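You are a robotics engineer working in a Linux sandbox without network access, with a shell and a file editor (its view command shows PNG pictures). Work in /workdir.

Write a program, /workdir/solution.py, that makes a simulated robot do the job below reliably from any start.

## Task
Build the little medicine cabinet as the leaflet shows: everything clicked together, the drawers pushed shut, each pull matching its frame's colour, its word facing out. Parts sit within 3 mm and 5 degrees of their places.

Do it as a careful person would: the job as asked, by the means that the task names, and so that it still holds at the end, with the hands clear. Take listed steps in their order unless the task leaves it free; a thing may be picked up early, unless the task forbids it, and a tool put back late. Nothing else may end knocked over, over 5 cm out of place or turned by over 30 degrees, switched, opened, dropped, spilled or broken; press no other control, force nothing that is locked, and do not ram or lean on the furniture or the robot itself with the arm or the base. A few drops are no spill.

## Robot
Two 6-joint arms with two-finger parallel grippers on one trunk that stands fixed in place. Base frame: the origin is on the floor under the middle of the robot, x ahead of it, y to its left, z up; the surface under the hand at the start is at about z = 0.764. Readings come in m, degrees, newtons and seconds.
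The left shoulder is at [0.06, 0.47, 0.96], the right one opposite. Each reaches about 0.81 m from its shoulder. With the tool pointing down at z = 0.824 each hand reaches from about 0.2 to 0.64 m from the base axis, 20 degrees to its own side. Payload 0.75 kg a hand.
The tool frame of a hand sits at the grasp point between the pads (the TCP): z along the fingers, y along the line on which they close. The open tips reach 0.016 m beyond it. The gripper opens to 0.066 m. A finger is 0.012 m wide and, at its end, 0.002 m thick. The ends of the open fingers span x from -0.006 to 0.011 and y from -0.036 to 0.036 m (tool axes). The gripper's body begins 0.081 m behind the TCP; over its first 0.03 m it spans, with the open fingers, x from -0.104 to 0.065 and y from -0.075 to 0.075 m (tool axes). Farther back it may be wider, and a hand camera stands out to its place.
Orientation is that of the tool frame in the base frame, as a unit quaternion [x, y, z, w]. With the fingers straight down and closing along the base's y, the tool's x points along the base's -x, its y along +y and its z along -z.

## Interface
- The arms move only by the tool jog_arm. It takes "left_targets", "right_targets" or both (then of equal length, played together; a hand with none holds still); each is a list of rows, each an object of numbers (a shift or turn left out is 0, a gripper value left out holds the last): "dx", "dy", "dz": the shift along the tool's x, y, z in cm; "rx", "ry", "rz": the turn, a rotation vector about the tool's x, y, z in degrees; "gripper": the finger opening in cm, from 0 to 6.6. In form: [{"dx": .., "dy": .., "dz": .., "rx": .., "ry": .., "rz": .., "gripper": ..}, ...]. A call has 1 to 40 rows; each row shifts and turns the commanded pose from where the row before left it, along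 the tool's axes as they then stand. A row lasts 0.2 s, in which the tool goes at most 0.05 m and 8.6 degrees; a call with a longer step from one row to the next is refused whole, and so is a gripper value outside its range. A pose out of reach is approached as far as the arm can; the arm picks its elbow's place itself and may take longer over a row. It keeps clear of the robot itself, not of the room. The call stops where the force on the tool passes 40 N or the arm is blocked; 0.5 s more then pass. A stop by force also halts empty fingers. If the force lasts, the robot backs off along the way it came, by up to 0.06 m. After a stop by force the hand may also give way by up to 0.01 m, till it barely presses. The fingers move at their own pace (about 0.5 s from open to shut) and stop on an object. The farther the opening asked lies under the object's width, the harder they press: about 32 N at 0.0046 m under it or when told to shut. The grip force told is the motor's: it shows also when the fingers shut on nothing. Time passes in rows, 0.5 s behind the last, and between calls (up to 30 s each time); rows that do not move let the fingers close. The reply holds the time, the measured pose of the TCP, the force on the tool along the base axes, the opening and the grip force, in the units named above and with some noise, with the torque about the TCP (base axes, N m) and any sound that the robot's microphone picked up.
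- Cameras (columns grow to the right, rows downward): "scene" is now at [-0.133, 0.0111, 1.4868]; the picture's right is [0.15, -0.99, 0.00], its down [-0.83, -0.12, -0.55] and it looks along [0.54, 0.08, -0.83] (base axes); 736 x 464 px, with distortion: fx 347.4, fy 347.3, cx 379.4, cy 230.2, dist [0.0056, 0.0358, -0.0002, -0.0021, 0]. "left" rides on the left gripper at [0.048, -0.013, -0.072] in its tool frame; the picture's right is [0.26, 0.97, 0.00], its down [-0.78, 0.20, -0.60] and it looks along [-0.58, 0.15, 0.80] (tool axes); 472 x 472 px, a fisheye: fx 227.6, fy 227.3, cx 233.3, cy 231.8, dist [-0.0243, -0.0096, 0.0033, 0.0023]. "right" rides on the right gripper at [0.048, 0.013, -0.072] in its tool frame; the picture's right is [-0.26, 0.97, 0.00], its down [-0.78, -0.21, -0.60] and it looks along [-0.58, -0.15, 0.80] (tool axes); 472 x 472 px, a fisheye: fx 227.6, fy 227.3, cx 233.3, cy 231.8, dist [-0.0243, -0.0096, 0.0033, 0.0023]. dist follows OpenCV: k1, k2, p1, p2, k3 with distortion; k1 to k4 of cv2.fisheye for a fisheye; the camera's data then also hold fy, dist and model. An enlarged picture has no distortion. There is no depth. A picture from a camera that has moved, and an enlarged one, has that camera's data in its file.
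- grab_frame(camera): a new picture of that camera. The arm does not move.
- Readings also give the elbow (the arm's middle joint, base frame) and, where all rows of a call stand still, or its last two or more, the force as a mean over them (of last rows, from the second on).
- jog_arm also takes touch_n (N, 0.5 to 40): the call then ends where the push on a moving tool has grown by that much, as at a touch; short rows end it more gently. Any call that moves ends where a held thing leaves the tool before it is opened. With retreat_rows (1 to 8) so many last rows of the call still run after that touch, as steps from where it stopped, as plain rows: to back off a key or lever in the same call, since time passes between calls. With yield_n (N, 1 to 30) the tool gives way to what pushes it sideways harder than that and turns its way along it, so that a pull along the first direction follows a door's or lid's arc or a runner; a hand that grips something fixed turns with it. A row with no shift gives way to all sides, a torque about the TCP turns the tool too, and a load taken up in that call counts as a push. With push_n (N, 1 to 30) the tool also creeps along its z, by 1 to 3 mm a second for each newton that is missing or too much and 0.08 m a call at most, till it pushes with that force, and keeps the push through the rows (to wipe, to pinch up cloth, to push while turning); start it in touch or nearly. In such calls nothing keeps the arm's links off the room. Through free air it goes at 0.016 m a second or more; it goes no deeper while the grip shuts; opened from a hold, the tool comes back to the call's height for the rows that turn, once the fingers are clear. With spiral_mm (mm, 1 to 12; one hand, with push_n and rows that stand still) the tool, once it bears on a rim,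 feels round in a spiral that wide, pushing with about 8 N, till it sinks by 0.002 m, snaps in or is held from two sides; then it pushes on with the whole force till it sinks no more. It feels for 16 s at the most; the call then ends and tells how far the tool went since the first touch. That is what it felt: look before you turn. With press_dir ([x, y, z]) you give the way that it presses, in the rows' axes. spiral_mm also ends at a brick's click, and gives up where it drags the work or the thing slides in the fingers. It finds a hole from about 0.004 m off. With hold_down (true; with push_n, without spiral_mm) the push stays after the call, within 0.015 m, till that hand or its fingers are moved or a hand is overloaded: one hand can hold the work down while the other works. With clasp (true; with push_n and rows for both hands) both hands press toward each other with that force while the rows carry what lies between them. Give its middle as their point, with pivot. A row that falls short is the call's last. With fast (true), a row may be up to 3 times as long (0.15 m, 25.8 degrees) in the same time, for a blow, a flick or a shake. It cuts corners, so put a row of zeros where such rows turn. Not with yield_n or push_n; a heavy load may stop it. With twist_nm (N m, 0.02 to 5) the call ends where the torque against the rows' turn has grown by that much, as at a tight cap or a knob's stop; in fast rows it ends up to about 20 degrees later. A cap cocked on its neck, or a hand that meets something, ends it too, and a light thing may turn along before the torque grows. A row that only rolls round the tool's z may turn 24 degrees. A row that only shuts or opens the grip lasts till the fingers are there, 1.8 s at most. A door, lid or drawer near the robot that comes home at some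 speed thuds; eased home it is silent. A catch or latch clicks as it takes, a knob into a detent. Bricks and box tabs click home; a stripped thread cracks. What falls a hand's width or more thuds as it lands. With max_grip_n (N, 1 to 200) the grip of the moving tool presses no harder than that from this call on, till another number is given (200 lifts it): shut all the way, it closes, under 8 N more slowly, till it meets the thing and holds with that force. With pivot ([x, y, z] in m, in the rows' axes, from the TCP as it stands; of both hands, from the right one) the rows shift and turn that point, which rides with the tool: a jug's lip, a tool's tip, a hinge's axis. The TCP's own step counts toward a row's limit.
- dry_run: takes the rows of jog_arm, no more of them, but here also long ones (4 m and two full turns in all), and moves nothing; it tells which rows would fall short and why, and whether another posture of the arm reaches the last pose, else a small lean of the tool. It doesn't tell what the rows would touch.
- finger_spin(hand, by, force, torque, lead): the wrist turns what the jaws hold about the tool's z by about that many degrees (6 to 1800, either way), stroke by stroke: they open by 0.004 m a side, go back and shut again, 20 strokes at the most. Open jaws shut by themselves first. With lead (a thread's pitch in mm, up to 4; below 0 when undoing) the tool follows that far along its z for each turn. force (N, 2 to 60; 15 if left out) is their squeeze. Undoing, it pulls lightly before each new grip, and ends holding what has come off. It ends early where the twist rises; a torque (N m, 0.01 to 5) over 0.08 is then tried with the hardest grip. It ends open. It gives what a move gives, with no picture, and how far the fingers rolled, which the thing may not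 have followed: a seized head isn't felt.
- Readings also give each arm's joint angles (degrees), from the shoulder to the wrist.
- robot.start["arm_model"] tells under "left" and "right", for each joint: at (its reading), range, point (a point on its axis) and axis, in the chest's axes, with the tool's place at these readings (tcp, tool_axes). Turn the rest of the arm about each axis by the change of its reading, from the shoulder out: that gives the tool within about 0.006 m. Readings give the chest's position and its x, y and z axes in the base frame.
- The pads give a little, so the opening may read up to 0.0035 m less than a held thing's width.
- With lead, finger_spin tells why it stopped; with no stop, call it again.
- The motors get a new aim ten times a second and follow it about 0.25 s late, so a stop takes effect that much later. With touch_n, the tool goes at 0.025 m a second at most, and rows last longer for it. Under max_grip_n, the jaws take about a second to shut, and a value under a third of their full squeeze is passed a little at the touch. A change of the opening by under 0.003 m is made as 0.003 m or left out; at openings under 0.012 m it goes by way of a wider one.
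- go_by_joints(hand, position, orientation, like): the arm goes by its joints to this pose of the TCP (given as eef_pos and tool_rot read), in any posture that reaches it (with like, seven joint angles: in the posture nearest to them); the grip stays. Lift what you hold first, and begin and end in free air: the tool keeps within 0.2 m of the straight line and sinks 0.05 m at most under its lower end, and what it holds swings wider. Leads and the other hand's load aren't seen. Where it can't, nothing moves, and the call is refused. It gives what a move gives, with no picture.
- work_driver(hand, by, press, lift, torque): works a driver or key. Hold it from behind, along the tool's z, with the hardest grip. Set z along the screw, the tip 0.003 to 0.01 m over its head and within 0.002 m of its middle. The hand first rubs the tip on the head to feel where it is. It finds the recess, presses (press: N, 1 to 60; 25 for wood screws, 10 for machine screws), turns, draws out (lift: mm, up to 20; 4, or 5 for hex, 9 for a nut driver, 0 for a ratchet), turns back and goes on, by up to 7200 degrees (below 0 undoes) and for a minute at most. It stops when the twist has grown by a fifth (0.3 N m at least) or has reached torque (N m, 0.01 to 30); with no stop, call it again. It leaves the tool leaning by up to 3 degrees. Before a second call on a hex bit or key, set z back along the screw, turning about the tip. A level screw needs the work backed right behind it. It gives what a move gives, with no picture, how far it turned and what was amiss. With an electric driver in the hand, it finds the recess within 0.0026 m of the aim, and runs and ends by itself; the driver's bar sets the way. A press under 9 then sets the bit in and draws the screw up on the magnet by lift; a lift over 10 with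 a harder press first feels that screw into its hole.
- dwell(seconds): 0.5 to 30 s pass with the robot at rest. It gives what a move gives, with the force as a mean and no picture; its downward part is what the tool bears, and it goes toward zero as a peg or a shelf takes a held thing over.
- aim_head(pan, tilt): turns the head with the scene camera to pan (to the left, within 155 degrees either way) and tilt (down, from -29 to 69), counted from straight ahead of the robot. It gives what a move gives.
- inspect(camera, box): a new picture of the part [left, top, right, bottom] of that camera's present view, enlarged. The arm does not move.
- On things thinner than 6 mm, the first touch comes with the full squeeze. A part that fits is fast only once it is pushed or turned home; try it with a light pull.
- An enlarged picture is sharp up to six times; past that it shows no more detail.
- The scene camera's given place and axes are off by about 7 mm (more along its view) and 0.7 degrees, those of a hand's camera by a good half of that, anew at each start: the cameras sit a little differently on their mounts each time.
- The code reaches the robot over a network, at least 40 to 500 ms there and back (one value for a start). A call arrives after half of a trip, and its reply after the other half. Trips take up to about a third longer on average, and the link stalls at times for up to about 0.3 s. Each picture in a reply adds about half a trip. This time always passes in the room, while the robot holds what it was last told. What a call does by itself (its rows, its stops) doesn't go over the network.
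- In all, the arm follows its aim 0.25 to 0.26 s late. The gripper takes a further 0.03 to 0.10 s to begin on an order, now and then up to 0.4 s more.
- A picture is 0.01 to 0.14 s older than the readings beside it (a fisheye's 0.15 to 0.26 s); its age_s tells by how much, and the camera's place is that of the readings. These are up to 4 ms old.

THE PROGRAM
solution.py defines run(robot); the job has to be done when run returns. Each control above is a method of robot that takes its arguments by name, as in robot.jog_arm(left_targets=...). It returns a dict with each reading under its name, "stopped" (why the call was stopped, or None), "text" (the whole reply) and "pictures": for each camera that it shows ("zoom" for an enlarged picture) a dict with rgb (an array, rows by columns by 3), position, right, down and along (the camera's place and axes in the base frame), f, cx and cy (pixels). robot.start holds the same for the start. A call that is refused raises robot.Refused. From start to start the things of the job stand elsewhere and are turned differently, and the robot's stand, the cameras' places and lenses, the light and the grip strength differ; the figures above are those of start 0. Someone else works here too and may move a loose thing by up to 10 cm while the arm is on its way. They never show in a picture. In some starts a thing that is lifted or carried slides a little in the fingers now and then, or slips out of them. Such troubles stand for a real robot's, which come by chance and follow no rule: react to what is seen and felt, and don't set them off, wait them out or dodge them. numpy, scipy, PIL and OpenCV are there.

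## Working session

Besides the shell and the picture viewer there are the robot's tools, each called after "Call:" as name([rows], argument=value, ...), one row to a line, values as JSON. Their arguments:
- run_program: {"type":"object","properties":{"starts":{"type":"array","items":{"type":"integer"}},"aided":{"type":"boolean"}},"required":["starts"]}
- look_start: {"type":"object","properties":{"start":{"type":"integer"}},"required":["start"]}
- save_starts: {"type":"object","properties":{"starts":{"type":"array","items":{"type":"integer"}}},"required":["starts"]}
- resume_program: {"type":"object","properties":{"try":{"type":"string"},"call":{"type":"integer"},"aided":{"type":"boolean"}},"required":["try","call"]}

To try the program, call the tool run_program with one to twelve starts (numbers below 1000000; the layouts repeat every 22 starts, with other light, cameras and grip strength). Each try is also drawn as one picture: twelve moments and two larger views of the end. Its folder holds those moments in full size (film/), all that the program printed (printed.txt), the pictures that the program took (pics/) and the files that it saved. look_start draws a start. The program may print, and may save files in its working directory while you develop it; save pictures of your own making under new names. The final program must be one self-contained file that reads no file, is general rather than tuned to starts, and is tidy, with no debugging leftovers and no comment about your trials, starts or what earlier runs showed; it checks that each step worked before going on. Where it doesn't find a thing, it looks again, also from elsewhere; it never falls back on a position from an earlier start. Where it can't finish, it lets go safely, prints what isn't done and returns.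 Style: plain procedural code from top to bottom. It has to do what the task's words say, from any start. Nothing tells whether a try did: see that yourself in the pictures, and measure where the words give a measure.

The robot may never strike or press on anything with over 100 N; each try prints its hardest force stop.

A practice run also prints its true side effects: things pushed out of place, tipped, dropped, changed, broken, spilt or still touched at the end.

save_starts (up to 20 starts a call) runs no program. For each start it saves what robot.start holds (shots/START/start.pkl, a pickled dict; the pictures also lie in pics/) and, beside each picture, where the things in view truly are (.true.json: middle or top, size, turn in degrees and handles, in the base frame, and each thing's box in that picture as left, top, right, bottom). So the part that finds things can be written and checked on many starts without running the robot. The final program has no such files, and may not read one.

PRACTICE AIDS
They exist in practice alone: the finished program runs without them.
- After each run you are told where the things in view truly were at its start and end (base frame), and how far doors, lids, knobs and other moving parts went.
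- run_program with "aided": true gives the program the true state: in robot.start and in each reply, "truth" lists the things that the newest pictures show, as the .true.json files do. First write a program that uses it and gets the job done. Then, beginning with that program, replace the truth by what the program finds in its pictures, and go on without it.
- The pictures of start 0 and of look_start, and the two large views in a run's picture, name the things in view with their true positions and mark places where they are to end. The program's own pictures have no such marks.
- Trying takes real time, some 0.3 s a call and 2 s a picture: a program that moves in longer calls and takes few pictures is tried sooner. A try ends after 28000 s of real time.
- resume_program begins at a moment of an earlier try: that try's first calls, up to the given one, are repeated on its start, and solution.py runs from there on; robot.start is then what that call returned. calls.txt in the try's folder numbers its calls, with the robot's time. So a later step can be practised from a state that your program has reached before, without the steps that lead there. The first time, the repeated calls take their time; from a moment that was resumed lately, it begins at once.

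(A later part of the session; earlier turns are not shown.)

```bash
cd /workdir; cat src/e_move.py src/i_hand.py
```

```text
# ---------------------------------------------------------------- moving

class Stuck(Exception):
    """A step of the job cannot be done."""


state = SimpleNamespace()
STIFFNESS = np.radians([43, 265, 227, 10.4, 37, 10.4])
# How far each joint rests from its aim after it has moved down and after it has moved up.
LAG = np.array([[0.12, 0.32, 0.75, 0.15, 0.2, 0.12], [-0.18, -0.72, 0.05, -0.2, -0.28, -0.18]])
LAG_PER_METRE = np.array([[0, 2.6, 0, 0, 0, 0], [0, 1.9, 0, 0, 0, 0]])


def take_readings(reply):
    state.reply = reply
    state.snapped = state.snapped or "snap" in reply["text"] or "click" in reply["text"]
    for hand in SHOULDER:
        if hand + "_eef_pos" in reply:
            axes = Rotation.from_quat(reply[hand + "_tool_rot"]).as_matrix()
            state.read[hand] = pose(np.array(reply[hand + "_eef_pos"]) * 1000, axes)
            state.joints[hand] = joints_for(hand, state.read[hand])
            state.gap[hand] = reply[hand + "_finger_gap"] * 1000
            state.force[hand] = np.array(reply[hand + "_wrist_force"])
            if state.held[hand] is not None:
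                state.held[hand].place = tool(hand) @ inv(state.held[hand].grip)
    return reply


def begin(robot):
    state.robot, state.read, state.joints, state.gap, state.force = robot, {}, {}, {}, {}
    state.held, state.snapped = {hand: None for hand in SHOULDER}, False
    take_readings(robot.start)
    state.aim = {hand: q - lag_at(hand, q).mean(0) for hand, q in state.joints.items()}
    state.lens = {name: dict(picture) for name, picture in robot.start["pictures"].items()}
    state.told_mount = {hand: inv(state.read[hand]) @ camera_pose(state.lens[hand]) for hand in SHOULDER}
    state.mount = dict(state.told_mount)
    state.errors = {hand: np.zeros(9) for hand in SHOULDER}
    state.sightings = {hand: [] for hand in SHOULDER}
    state.parts, state.board, state.drawers = make_parts(), None, {}
    state.ready = False
    state.body = [(cabinet().shape, UPRIGHT)]


def lag_at(hand, q):
    reach = norm((tool_at(hand, q)[:3, 3] - SHOULDER[hand])[:2]) / 1000
    return LAG + LAG_PER_METRE * reach


def other_hand(hand):
    return "right" if hand == "left" else "left"


def true_tool(hand, q, errors=None):
    """Where the tool truly is when the joints read q."""
    errors = state.errors[hand] if errors is None else errors
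    return pose(errors[6:]) @ tool_at(hand, q + errors[:6])


def tool(hand):
    return true_tool(hand, state.joints[hand])


def joints_to(hand, targets):
    """The readings at which the tool truly has these poses."""
    errors = state.errors[hand]
    return joints_for(hand, pose(-errors[6:]) @ targets) - errors[:6]


def joint_path(hand, start, goal, step=35, angle=7):
    length = norm((tool_at(hand, goal) - tool_at(hand, start))[:3, 3])
    count = int(np.ceil(max(length / step, np.abs(goal - start).max() / angle, 1)))
    return [start + s * (goal - start) for s in np.arange(1, count + 1) / count]


def straight_path(hand, start, goal, step=35, angle=7):
    """Joint angles along a straight line of the tool, where the arm can follow one."""
    swung = joint_path(hand, start, goal, step, angle)
    places = np.linspace(tool_at(hand, start)[:3, 3], tool_at(hand, goal)[:3, 3], len(swung) + 1)[1:]
    path = joints_for(hand, np.array([pose(place, tool_at(hand, q)[:3, :3]) for place, q in zip(places, swung)]))
    return list(path) if within_limits(path, -3).all() and np.abs(path - swung).max() < 40 else swung


def send(hand, aims, opening=None):
    """Moves the motors' aim through a list of joint angles."""
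    rows, passed = [], [state.aim[hand]]
    for q in aims:
        size = gap_between(tool_at(hand, passed[-1]), tool_at(hand, q))
        for part in np.linspace(passed[-1], q, int(max(norm(size[:3]) / 42, norm(size[3:]) / 7.5)) + 2)[1:]:
            step = gap_between(tool_at(hand, passed[-1]), tool_at(hand, part)) * (0.1, 0.1, 0.1, 1, 1, 1)
            rows.append(dict(zip(("dx", "dy", "dz", "rx", "ry", "rz"), map(float, step))))
            passed.append(part)
    if opening is not None:
        rows[0]["gripper"] = opening / 10
    for first in range(0, len(rows), 40):
        reply = take_readings(state.robot.jog_arm(**{hand + "_targets": rows[first:first + 40]}))
        state.aim[hand] = passed[min(first + 40, len(rows))]
        note("move", hand, rows[first:first + 40], passed[first:first + 41])
        if reply["stopped"]:
            state.aim[hand] = state.joints[hand]
            raise Stuck(f"the {hand} arm was stopped: {reply['stopped']}")


def set_grip(hand, opening):
    send(hand, [state.aim[hand]], opening)


def follow(hand, path, opening=None, free=True):
    """Moves the joints through a list of angles, aiming each ahead by as much as its friction holds it back.

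    In free air the aim is eased at the end, so that the arm does not creep on, and where the
    joints come to rest tells how far the motors' aim has drifted from the one reckoned here.
    """
    last, run, aims = state.joints[hand], np.zeros(6), []
    *path, before, goal = [last] + list(path)
    for q in (path + [before])[1:] + [before + share * (goal - before) for share in (0.55, 0.85, 1, 1)]:
        step, lag = np.where(np.abs(q - last) > 0.08, q - last, 0), lag_at(hand, q)
        last, run = last + step, step + run * (step * run >= 0)
        aims.append(q - np.select([run < 0, run > 0], lag, lag.mean(0)))
    send(hand, np.clip(aims + [goal - lag.mean(0)] * free, LOW - 2, HIGH + 2), opening)
    if free:
        state.aim[hand] = state.aim[hand] + np.clip(0.35 * (state.joints[hand] - goal), -1, 1)


def move_through(hand, targets, step=12, free=True):
    """Moves the tool along straight lines, as far as the arm reaches. Returns what it misses the last pose by."""
    path = [state.joints[hand]]
    for target in targets:
        path += straight_path(hand, path[-1], np.clip(joints_to(hand, target), LOW, HIGH), step)
    follow(hand, path[1:], free=free)
    note("at", (tool(hand) - targets[-1])[:3, 3], gap_between(targets[-1], tool(hand))[3:])
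    return (tool(hand) - targets[-1])[:3, 3]


def glide(hand, way, step=12, free=True):
    move_through(hand, [pose(way) @ tool(hand)], step, free)


def slopes_at(hand, point):
    """The jacobian of a point that rides with the tool."""
    here = tool(hand)
    return carried(pose((here - here @ point)[:3, 3])) @ jacobian(hand, state.joints[hand] + state.errors[hand][:6])


def turn_joint(hand, joint, angle, lag, rows=1, ease=True):
    """Turns one joint while friction holds the others still."""
    middle, one = lag_at(hand, state.joints[hand]).mean(0), np.eye(6)[joint]
    rest, ahead = state.joints[hand] - middle, middle[joint] - lag
    aims = [rest + one * (ahead + angle * min(row / rows, 1)) for row in range(1, rows + 3)]
    send(hand, aims + [rest + one * angle] * ease)
    if ease:
        state.aim[hand] = state.aim[hand] + 0.5 * (state.joints[hand] - middle - rest) * (1 - one)


def above(hand, target, height):
    """Joint angles from which the shoulder alone lowers the tool by that height into a pose."""
    q = joints_to(hand, target)
    return q + np.eye(6)[1] * height / jacobian(hand, q)[2, 1]


def line_up(hand, target, point, fine):
    """Nudges one joint at a time till the shoulder alone would lower a point of the tool to where it is at the target."""
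    weight, lag = np.array([1, 1, 0, 0.5, 0.5, 0.5]), lag_at(hand, state.joints[hand])
    for count in range(14):
        here, goal, slopes = tool(hand) @ point, target @ point, slopes_at(hand, point)
        level = np.eye(6) - np.outer(slopes[:, 1], np.eye(6)[2]) / slopes[2, 1]
        miss = weight * (level @ np.r_[(goal - here)[:3, 3], turn_vector(goal @ inv(here))])
        note("line up", miss / np.maximum(weight, 0.1), (here - goal)[2, 3])
        slopes = weight[:, None] * (level @ slopes)
        size = (slopes ** 2).sum(0) + 1e-6
        angles = miss @ slopes / size
        gains = (angles ** 2 - 0.05 ** 2) * size - 1e3 * np.eye(6)[1]
        if norm(miss[:3]) < fine and gains.max() < 0.1 + 0.03 * count:
            return
        joint = gains.argmax()
        side, wanted = int(angles[joint] > 0), state.joints[hand][joint] + angles[joint]
        turn_joint(hand, joint, angles[joint], lag[side, joint])
        lag[side, joint] += 0.6 * (state.joints[hand][joint] - wanted)


def lower(hand, depth):
    """Lowers the tool by the shoulder alone, which keeps it from skidding when it meets something."""
    q = state.joints[hand]
    turn_joint(hand, 1, -depth / jacobian(hand, q)[2, 1], lag_at(hand, q)[1, 1], int(depth / 2) + 1, False)


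def press(hand, direction):
    """Pushes harder and harder along a direction till a snap is heard."""
    start, lag = tool(hand), lag_at(hand, state.joints[hand])
    for force in range(3, 40, 2):
        if state.snapped or -state.force[hand] @ direction > 34:
            break
        q = joints_to(hand, pose((tool(hand) - start)[:3, 3] @ direction * direction) @ start)
        strain = np.degrees(jacobian(hand, q)[:3].T @ direction) * force / 1000 / STIFFNESS
        play = (lag[0] - lag[1]) / 2
        aim = q - lag.mean(0) + strain + np.clip(2 * strain, -play, play)
        try:
            send(hand, joint_path(hand, state.aim[hand], aim, 4) + [aim] * 2)
        except Stuck:
            break
        note("press", force, (tool(hand) - start)[:3, 3], state.force[hand])
    send(hand, joint_path(hand, state.aim[hand], state.joints[hand] - lag.mean(0), 8))


# ---------------------------------------------------------------- getting ready

def park(hand):
    if np.abs(state.joints[hand] - PARKED).max() > 4:
        travel(hand, PARKED)


def survey():
    """Finds all parts with the head's camera, the arms out of its way."""
    parts = list(state.parts.values())
    search([part for part in parts if part.kind in ("frame", "drawer", "top")])
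    if not known_things():
        raise Stuck("no part of the kit is found")
    level_head()
    search([part for part in parts if part.kind in ("handle", "pull")])
    for part in parts:
        note("found", part.name, None if part.place is None else part.place[:3, 3], None if part.place is None else turn_vector(part.place))


def view_towards(hand, point, reach, height, lean):
    """A pose over the board from which the hand's camera looks outward, towards a point."""
    way = unit((point - SHOULDER[hand]) * (1, 1, 0))
    axes = turn(np.degrees(np.arctan2(way[1], way[0])) * Z) @ turn((180 - lean) * Y)
    return pose(SHOULDER[hand] * (1, 1, 0) + way * reach + (BOARD + height) * Z, axes)


def overlook(hand, point):
    """Brings a free hand's camera to where it sees the board round a point. Returns whether it can."""
    reach = norm((point - SHOULDER[hand])[:2]) - 170
    if state.held[hand] is not None or reach > 560:
        return False
    park(other_hand(hand))
    travel(hand, joints_to(hand, view_towards(hand, point, np.clip(reach, 280, 470), 240, -5)), 66)
    take_bearings(hand)
    return True


def get_to_know(hand):
    """Looks at the board from several sides to learn where the hand and its camera truly are."""
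    places = sorted((place[:3, 3] for _, place in known_things()), key=lambda point: norm(point - SHOULDER[hand]))
    mounted = False
    for index, roll, lean in ((1, 0, -10), (3, 50, 10), (5, -40, 0), (2, 20, 25), (4, -20, -20), (0, 0, 10)):
        point = places[index % len(places)]
        reach = np.clip(norm((point - SHOULDER[hand])[:2]) - 30, 330, 500)
        travel(hand, joints_to(hand, view_towards(hand, point, reach, 170, lean) @ spin(roll * Z)), 66)
        mounted = mounted or find_mount(hand)
        take_bearings(hand)
        if mounted and len(state.sightings[hand]) >= 3:
            return
    raise Stuck(f"the {hand} hand's camera does not find the parts")


def prepare():
    for hand in SHOULDER:
        follow(hand, joint_path(hand, state.joints[hand], PARKED))
    take_readings(state.robot.aim_head(pan=14, tilt=50))
    state.lens["scene"] = photograph("scene")
    state.head, state.head_doubt = camera_pose(state.lens["scene"]), (8, 1)
    survey()
    for hand in SHOULDER:
        get_to_know(hand)
        park(hand)
    state.ready = True


# ---------------------------------------------------------------- taking and setting down

def hover(hand, target, way, opening=None):
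    """Brings the hand near a pose and makes sure of where it is."""
    park(other_hand(hand))
    travel(hand, np.clip(joints_to(hand, pose(way) @ target), LOW, HIGH))
    if opening is not None:
        set_grip(hand, opening)
    take_bearings(hand)


def grips(hand):
    """Whether the fingers are as far apart as the part that they should hold is wide."""
    width = state.held[hand].grasp.width
    return max(width - 3.5, 0.8) < state.gap[hand] < width + 3


def check_grip(hand):
    if not grips(hand):
        raise Stuck(f"the {state.held[hand].name} is not in the fingers")


def look_at_load(hand, picture=None):
    """Measures how the held part sits in the fingers. Returns whether it is seen there."""
    part = state.held[hand]
    picture = picture or photograph(hand, around(part.shape, inv(eye(hand)) @ part.place, 10))
    check_grip(hand)
    free = np.abs(part.grip[:3, :3])
    best = 0.5, None
    for slide, tilt, leeway in ((2, 1, 0.8), (3, 3, 2.3), (7, 14, 2.3)):
        spread = np.r_[free @ (slide, 1.5, slide), free @ (1, tilt, 1)]
        screens = hand_and_load(hand)[:1] + known_things(part)
        place, share, _ = look(hand, part.shape, part.place, spread, screens, picture, leeway * spread)
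        if share > best[0] + 0.05:
            best = share, place
        if best[0] > (0.88 if tilt == 1 else 0.75):
            break
    if best[1] is not None:
        part.place, part.grip = best[1], inv(best[1]) @ tool(hand)
    return best[1] is not None


def pick(hand, part, grasp):
    back = -(part.place @ grasp.pose)[:3, 2]
    hover(hand, part.place @ grasp.pose, 45 * unit(back + Z), grasp.opening)
    spread, trust = ((4, 3), resting_trust(part.place, (20, 20), (2, 1))) if lies_flat(part) else ((9, 5), (20, 20))
    place, share, _ = look(hand, part.shape, part.place, spread, known_things(part) + hand_and_load(hand), None, trust, 12)
    if share < 0.65:
        park(hand)
        part.place = None
        raise Stuck(f"the {part.name} is not where it was")
    part.place = place
    target = place @ grasp.pose
    move_through(hand, [pose(18 * back) @ target])
    for _ in range(3):
        if norm(move_through(hand, [target], 5)) < 1.5:
            break
    set_grip(hand, 0)
    note("gap", state.gap[hand])
    part.grip, part.grasp = inv(place) @ tool(hand), grasp
    part.grip[:3, 3] -= part.grip[:3, 1] * (part.grip[:3, 1] @ (part.grip - grasp.pose)[:3, 3])
    state.held[hand] = part
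    check_grip(hand)
    glide(hand, 45 * Z, free=False)
    if not look_at_load(hand):
        raise Stuck(f"the {part.name} is not seen in the fingers")
    note("grip", gap_between(grasp.pose, part.grip))


def let_go(hand):
    """Opens the fingers and takes them away."""
    part, state.held[hand] = state.held[hand], None
    set_grip(hand, part.grasp.opening)
    glide(hand, -38 * tool(hand)[:3, 2] + 8 * Z, 6)


def set_down(hand, place):
    part = state.held[hand]
    hover(hand, place @ part.grip, 40 * Z)
    look_at_load(hand)
    follow(hand, straight_path(hand, state.joints[hand], above(hand, place @ part.grip, 5), 8))
    lower(hand, (part.place - place)[2, 3] + 2)
    let_go(hand)
    trust = resting_trust(place, (20, 20), (2, 1))
    part.place, share, _ = look(hand, part.shape, place, (4, 4), known_things(part) + hand_and_load(hand), None, trust, 12)
    if share < 0.65:
        part.place = place
        raise Stuck(f"the {part.name} is not where it was set down")


def fetch(part, goals, may_clear=True):
    """Takes a part in a grip with which it can be brought to one of the goals. Returns the hand and that goal."""
    later = []
    for _ in range(6):
        route = plan(part, goals, max(len(later), 1))[1]
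        if not route and may_clear and not is_held(part) and clear_way(part, goals):
            continue
        if not route:
            break
        (hand, grasp, place), *later = route
        if not is_held(part):
            pick(hand, part, grasp)
        if not later:
            return hand, place
        set_down(hand, place)
        note("save", "set down")
    raise Stuck(f"no way is found to take the {part.name} to its place")


def clear_way(part, goals):
    """Moves aside a loose part that leaves no route for this one. Returns whether there was such a part."""
    others = [other for other in state.parts.values() if other.place is not None and other is not part and other is not cabinet()]
    for other in sorted(others, key=lambda other: norm((other.place - part.place)[:3, 3]))[:5]:
        place, other.place = other.place, None
        route = route_for(part, goals, 2 + (part.kind == "pull"), 5)[1]
        other.place = place
        if route:
            needed = [(part.shape, stop) for _, _, stop in route[:-1]] + [(ELBOW_ROOM, cabinet().place)]
            spots = free_spots(other, known_things(other) + needed)
            with suppress(Stuck):
                put_at(other, [spot for spot in spots if norm((spot - part.place)[:3, 3]) > norm((place - part.place)[:3, 3]) + 60])
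                return True
            clear_hands()
    return False


def put_at(part, places):
    """Sets a part down at whichever of these places is nearest and easiest.

    A part that sits askew in the fingers may have to be let go a little above the board.
    """
    goals = [SimpleNamespace(place=shift(z=height) @ place, way_out=35 * Z,
                             cost=norm(gap_between(part.place, place)) / 150 + height)
             for place in places for height in (0, 6, 14)[:1 + 2 * is_held(part)]]
    if not goals:
        raise Stuck(f"there is no room for the {part.name}")
    hand, goal = fetch(part, goals, False)
    set_down(hand, goal.place)
    park(hand)
```

```bash
cd /workdir; cat src/h_plan.py; grep -h "travel" runs/035_start*/log.txt | awk '$5>0.5' | sort -k5 -n -r | head -20; grep -h "travel" runs/035_start*/log.txt | wc -l
```

```text
# ---------------------------------------------------------------- keeping clear

FAR = 30.0
PARKED = np.array([0, -25, 112, 0, 93, 0.0])
ELBOW_ROOM = make_shape("none", [(block((-205, 60), (-70, 70), (-60, 0)), 0)], 10)


def distance(shape, points):
    """How near points come to a shape (never more than they truly do, and at most FAR)."""
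    if "planes" not in shape:
        shape["planes"] = np.concatenate(shape["solids"])
        shape["starts"] = np.cumsum([0] + [len(planes) for planes in shape["solids"][:-1]])
        shape["bounds"] = around(shape, UPRIGHT, FAR)[[0, -1]]
    points = points[((points > shape["bounds"][0]) & (points < shape["bounds"][1])).all(1)]
    if len(points) == 0:
        return FAR
    heights = points @ shape["planes"][:, :3].T + shape["planes"][:, 3]
    return min(FAR, np.maximum.reduceat(heights, shape["starts"], axis=1).min())


def room_for(shape, place, things):
    """How near a shape comes to any of the things."""
    room = FAR
    for other, other_place in things:
        relative = inv(other_place) @ place
        room = min(room, distance(other, apply(relative, shape["edges"][:, :3])),
                   distance(shape, apply(inv(relative), other["edges"][:, :3])))
    return room


def room_over_board(points):
    """Tall things may stand beside and behind the board: how near points come to that space."""
    funnel = inside_board(points) + 22 + 0.35 * (points[:, 2] - BOARD)
    return np.max([funnel, state.board[:, 0].mean() - points[:, 0], points[:, 2] - BOARD - 260], axis=0).min()


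def room_over_stand(points):
    """How near points come to the plate on which the arms stand."""
    return np.maximum(points[..., 0] - 192, points[..., 2] - 837).min(-1)


def room_for_arm(hand, q, opening, things):
    place, shape = true_tool(hand, q), hand_shape(opening)
    elbow, wrist, _ = arm_points(hand, q)
    forearm = np.linspace(wrist, elbow, 12)
    room = min(room_for(shape, place, things), room_over_board(apply(place, np.concatenate(shape["corners"]))),
               room_over_stand(apply(place, shape["edges"][:, :3])),
               apply(place, np.concatenate(shape["corners"][2:]))[:, 2].min() - BOARD)
    for other, other_place in things:
        low, high = around(other, UPRIGHT, 0)[[0, -1]]
        points = apply(inv(other_place), forearm)
        room = min(room, norm(points - np.clip(points, low, high), axis=1).min() - 42)
    return room


def room_on_way(hand, q):
    """Free room round the arm and what it carries."""
    load, place, opening = state.held[hand], true_tool(hand, q), round(state.gap[hand])
    things = known_things(load) + [(hand_shape(66), tool(other_hand(hand)))]
    room = min(room_for_arm(hand, q, opening, things), place[2, 3] + 16 * place[2, 2] - BOARD)
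    if load is not None:
        place = place @ inv(load.grip)
        corners = around(load.shape, place, 0)
        room = min(room, room_for(load.shape, place, things), room_over_board(corners), room_over_stand(corners),
                   corners[:, 2].min() - BOARD)
    return room


def raised(hand, q, height, inward):
    place = true_tool(hand, q)
    way = height * Z + inward * unit((SHOULDER[hand] - place[:3, 3]) * (1, 1, 0))
    return np.clip(joints_to(hand, pose(way) @ place), LOW + 4, HIGH - 4)


def travel(hand, goal, opening=None):
    """Moves through free air to these joint angles, by the shortest way that keeps well clear."""
    start = state.joints[hand]
    heights = [tool_at(hand, q)[2, 3] for q in (start, goal)]
    ways = [[goal]]
    for level in (870, 910, 960, 1010, 1060, 1110, 1160):
        ways += [[raised(hand, q, max(level - height, 0), inward) for q, height in zip((start, goal), heights)] + [goal]
                 for inward in (0, 60, 130, 200) if level > min(heights)]
    ends = [(true_tool(hand, q)[:3, 3], room_on_way(hand, q)) for q in (start, goal)]
    best = None
    for way in ways:
        path = [start]
        for q in way:
            path += straight_path(hand, path[-1], q, 25, 6) + [q]
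        cost = len(path)
        for q in path[1:-1]:
            if best is not None and cost > best[0]:
                break
            wanted = min(22, *(room + 0.25 * norm(true_tool(hand, q)[:3, 3] - end) for end, room in ends))
            cost += 0.3 * max(wanted - room_on_way(hand, q), 0) ** 2
        if best is None or cost < best[0]:
            best = cost, path
        if best[0] == len(best[1]):
            break
    note("travel", hand, len(best[1]), best[0] - len(best[1]), best[0] > len(best[1]) + 30 and [int(room_on_way(hand, q)) for q in best[1]])
    if best[0] - len(best[1]) > 400:
        raise Stuck(f"the {hand} arm finds no clear way")
    follow(hand, best[1][1:], opening)


# ---------------------------------------------------------------- choosing grasps

def grasp_at(point, approach, closing, depth):
    """The tool's pose with a point between its pads, `depth` behind the fingertips."""
    return pose(point, np.c_[np.cross(closing, approach), closing, approach]) @ shift(-3.5, 0, depth - 16)


def grasps_of(kind, shape):
    """The ways to hold a part: the tool's pose on it, the width held, the opening to come with, and a cost."""
    slight, wide = range(-30, 31, 15), range(-50, 51, 10)
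    if kind == "frame":
        holds = [((0, y, -8), Y, -Z, slight, 14, 4, 24, 0) for y in (-54, 54)] + [((56, 0, -8), X, -Z, slight, 14, 4, 24, 0.3)]
    elif kind == "top":
        holds = [((k, 53.85 * side, 11), Y, -Z, slight, 4.5, 4.3, 22, abs(k) / 50) for side in (-1, 1) for k in (-28, 0, 28)]
        holds += [((55.85 * side, k, 11), X, -Z, slight, 4.5, 4.3, 22, abs(k) / 50) for side in (-1, 1) for k in (-28, 0, 28)]
    elif kind == "drawer":
        holds = [((x, y, 29), Y, -Z, wide, 10, 2.8, 20, 0) for x in (14, 22, 32, 45) for y in (-49.6, 49.6)]
        holds += [((x, 0, z), X, -Z, slight, 10, 3, 20, 0.3) for x, z in ((108.8, 25), (-1.6, 33))]
    elif kind == "handle":
        holds = [((0, 0, 35.6), X, -Z, wide, 8, 15, 34, 0)]
    else:
        holds = [((0, 0, 10.6), Y, -Z, np.add.outer(range(0, 360, 90), (0, 20, 35, 42, 48, 55, 70)).ravel(), 3, 42, 56, 0),
                 ((0, 0, 10.6), X, -Z, range(0, 360, 30), 4, 16, 28, 0.5),
                 ((0, 0, 10.6), Z, X, range(0, 360, 30), 4, 21, 33, 0.5)]
    grasps = [SimpleNamespace(pose=grasp_at(point, turn(angle * axis) @ approach, side * axis, depth),
                              width=width, opening=opening, cost=cost)
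              for point, axis, approach, angles, depth, width, opening, cost in holds for angle in angles for side in (-1, 1)]
    return [grasp for grasp in grasps if room_for(hand_shape(grasp.opening), grasp.pose, [(shape, UPRIGHT)]) > 1.2]


def strain(hand, tools, margin=5):
    """How awkward it is for an arm to have its tool in these poses."""
    q = joints_to(hand, tools)
    tight = np.maximum((15, 15, 25, 25, 22, 25) - np.minimum(q - LOW, HIGH - q), 0) / 20
    cost = (tight ** 2).sum(-1) + (q[..., 3] / 130) ** 2 + (q[..., 5] / 260) ** 2 + 1.5 * (1 + tools[..., 2, 2])
    body = np.concatenate(hand_shape(56)["corners"][4:]) @ np.swapaxes(tools[..., :3, :3], -1, -2) + tools[..., None, :3, 3]
    clear = np.minimum(body[..., 2].min(-1) - BOARD, room_over_stand(body)) > margin
    return np.where(within_limits(q, margin) & clear, cost, np.inf)


def approach_cost(hand, target, opening, back, things, margin=5):
    """What speaks against having the tool in a pose and moving it away by each of the ways `back`."""
    q = joints_to(hand, np.array([pose(way) @ target for way in [0 * Z] + back]))
    if not within_limits(q, margin - 3).all():
        return np.inf
    room = min(room_for_arm(hand, angles, opening, things) for angles in q)
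    return np.inf if room < 0.6 * margin else 0.1 * max(12 - room, 0)


def free_spots(part, things):
    """Poses in which the part can rest on the board, well clear of the other things."""
    low, high = state.board.min(0), state.board.max(0)
    free = np.ones((1200, 1200), np.uint8)
    for shape, place in things:
        corners = apply(place, np.concatenate(shape["corners"]))[:, 1::-1] + (400, 0)
        cv2.fillConvexPoly(free, cv2.convexHull(np.int32(corners)), 0)
    free = cv2.distanceTransform(free, cv2.DIST_L2, 5)
    step = 20 if part.kind in ("frame", "top", "drawer") else 35
    points = np.array(block(np.arange(low[0], high[0], step), np.arange(low[1], high[1], step), [BOARD]))
    spots = []
    for rest in SET_DOWN[part.kind]:
        for yaw in range(0, 360, 30):
            place = spin(yaw * Z) @ pose(apply(rest, middle_of(part.shape)) * (-1, -1, 0)) @ rest
            outline = points[:, None] + apply(place, part.shape["edges"][::5, :3])
            room = np.minimum(inside_board(outline) + 26, sample(free, outline[..., 1::-1] + (400, 0))).min(1)
            spots += [pose(point) @ place for point in points[(room > 12) & (inside_board(points) > 32)]]
    return spots


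def route_for(part, goals, moves, margin):
    """The cheapest way to bring a part to one of the goals in so many moves, setting it down between them.

    Returns its cost and, for each move, the hand, the grasp and the place or goal that the part goes to.
    """
    things = known_things(part)
    grasps = part.grasps + [SimpleNamespace(**{**vars(part.grasp), "pose": part.grip}) for _ in range(is_held(part))]
    holds = [(hand, grasp) for hand in SHOULDER for grasp in grasps]
    places = np.array([part.place] + [goal.place for goal in goals] + (free_spots(part, things) if moves > 1 else []))
    margins = np.r_[3, np.full(len(places) - 1, margin)]
    cost = np.array([strain(hand, places @ grasp.pose, margins) + grasp.cost for hand, grasp in holds]).T
    is_goal = (np.arange(len(places)) - 1) // len(goals) == 0
    cost[is_goal] += [[goal.cost] for goal in goals]
    checked = set()
    if is_held(part):
        cost[0] = [0 if state.held[hand] is part and grasp is grasps[-1] else np.inf for hand, grasp in holds]
        checked.add((0, cost[0].argmin()))
    for _ in range(2500):
        value, choices = np.where(is_goal, 0.0, np.inf), []
        for _ in range(moves):
            onward = cost + value[:, None]
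            total = cost + onward.min(0)
            choices.append((total.argmin(1), onward.argmin(0)))
            whole_cost, value = total[0].min(), np.r_[np.inf, np.where(is_goal, np.inf, total.min(1))[1:]]
        if whole_cost == np.inf:
            break
        stops, here = [], 0
        for hold_from, place_for in choices[::-1]:
            hold = hold_from[here]
            stops += [(here, hold), (place_for[hold], hold)]
            here = place_for[hold]
        if checked.issuperset(stops):
            note("plan", part.name, moves, margin, whole_cost, len(checked), [(holds[h][0], np.int32((places[p] @ holds[h][1].pose)[:3, 3]).tolist(), np.int32(joints_to(holds[h][0], places[p] @ holds[h][1].pose)).tolist()) for p, h in stops])
            return whole_cost + 5 * moves, [(*holds[hold], goals[index - 1] if is_goal[index] else places[index])
                                            for index, hold in stops[1::2]]
        for index, hold in set(stops) - checked:
            checked.add((index, hold))
            hand, grasp = holds[hold]
            target = places[index] @ grasp.pose
            way_out = goals[index - 1].way_out if is_goal[index] else 35 * Z
            back = [-30 * target[:3, 2], way_out / 2, way_out]
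            cost[index, hold] += approach_cost(hand, target, grasp.opening, back, things, margins[index])
    return np.inf, None


def plan(part, goals, promised=1):
    """The shortest route for a part and its cost. Later moves get wider margins, as a part never lands just as planned.

    promised: the moves that were left of the last route.
    """
    for moves, margin in [(moves, 3.5 if moves <= promised else 7) for moves in (1, 2, 3)] + [(2, 3.5), (3, 3.5), (4, 3.5)]:
        cost, route = route_for(part, goals, moves, margin)
        if route:
            break
    return cost, route
  . travel left 29 214.5 [15, 19, 28, 22, 17, 11, 12, 30, 30, 30, 30, 30, 30, 30, 30, 30, 30, 30, 30, 30, 30, 30, 28, 9, 8, 7, 7, 6, 6]
  . travel left 29 190.18 [30, 30, 30, 24, 19, 13, 12, 30, 30, 30, 30, 30, 30, 30, 30, 30, 30, 30, 30, 30, 30, 30, 30, 10, 9, 7, 7, 6, 6]
  . travel left 30 163.28 [30, 30, 30, 25, 20, 14, 15, 30, 30, 30, 30, 30, 30, 30, 30, 30, 30, 30, 30, 30, 30, 30, 30, 30, 10, 9, 7, 7, 6, 6]
  . travel left 34 157.09 [30, 30, 30, 29, 25, 20, 15, 30, 30, 30, 30, 30, 30, 30, 30, 30, 30, 30, 30, 30, 30, 30, 30, 30, 30, 30, 30, 18, 9, 8, 8, 6, 6, 6]
  . travel left 34 157.07 [25, 30, 29, 25, 20, 15, 16, 30, 30, 30, 30, 30, 30, 30, 30, 30, 30, 30, 30, 30, 30, 30, 30, 30, 30, 30, 30, 28, 10, 8, 7, 6, 6, 6]
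  . travel left 34 155.98 [30, 30, 30, 28, 24, 19, 16, 30, 30, 30, 30, 30, 30, 30, 30, 30, 30, 30, 30, 30, 30, 30, 30, 30, 30, 30, 30, 18, 9, 8, 8, 6, 6, 6]
  . travel left 34 142.49 [30, 30, 30, 30, 25, 21, 17, 30, 30, 30, 30, 30, 30, 30, 30, 30, 30, 30, 30, 30, 30, 30, 30, 30, 30, 30, 30, 27, 10, 8, 8, 6, 6, 6]
  . travel left 41 62.74 [7, 23, 28, 23, 17, 12, 11, 30, 30, 30, 30, 30, 30, 30, 30, 30, 30, 30, 30, 30, 30, 30, 30, 30, 30, 30, 30, 30, 30, 30, 30, 30, 30, 30, 30, 30, 30, 30, 30, 21, 21]
  . travel left 36 34.68 [30, 30, 27, 18, 15, 21, 26, 30, 30, 30, 30, 30, 30, 30, 30, 30, 30, 30, 30, 30, 30, 30, 30, 30, 30, 30, 30, 30, 30, 30, 21, 14, 23, 8, 6, 6]
  . travel left 64 33.89 [30, 30, 27, 23, 27, 25, 30, 30, 30, 30, 30, 30, 30, 30, 30, 30, 30, 30, 30, 30, 30, 30, 30, 30, 30, 30, 30, 30, 30, 30, 30, 30, 30, 30, 30, 30, 30, 30, 30, 30, 30, 30, 30, 30, 30, 30, 30, 30, 30, 30, 30, 30, 30, 30, 30, 30, 30, 30, 30, 17, 10, 7, 6, 6]
  . travel right 40 15.64 False
  . travel left 31 12.52 False
  . travel left 16 8.42 False
  . travel left 13 7.56 False
  . travel left 27 6.52 False
  . travel left 37 6.32 False
  . travel left 15 5.97 False
  . travel right 14 5.55 False
  . travel left 15 5.53 False
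  . travel left 32 5.36 False
909
```

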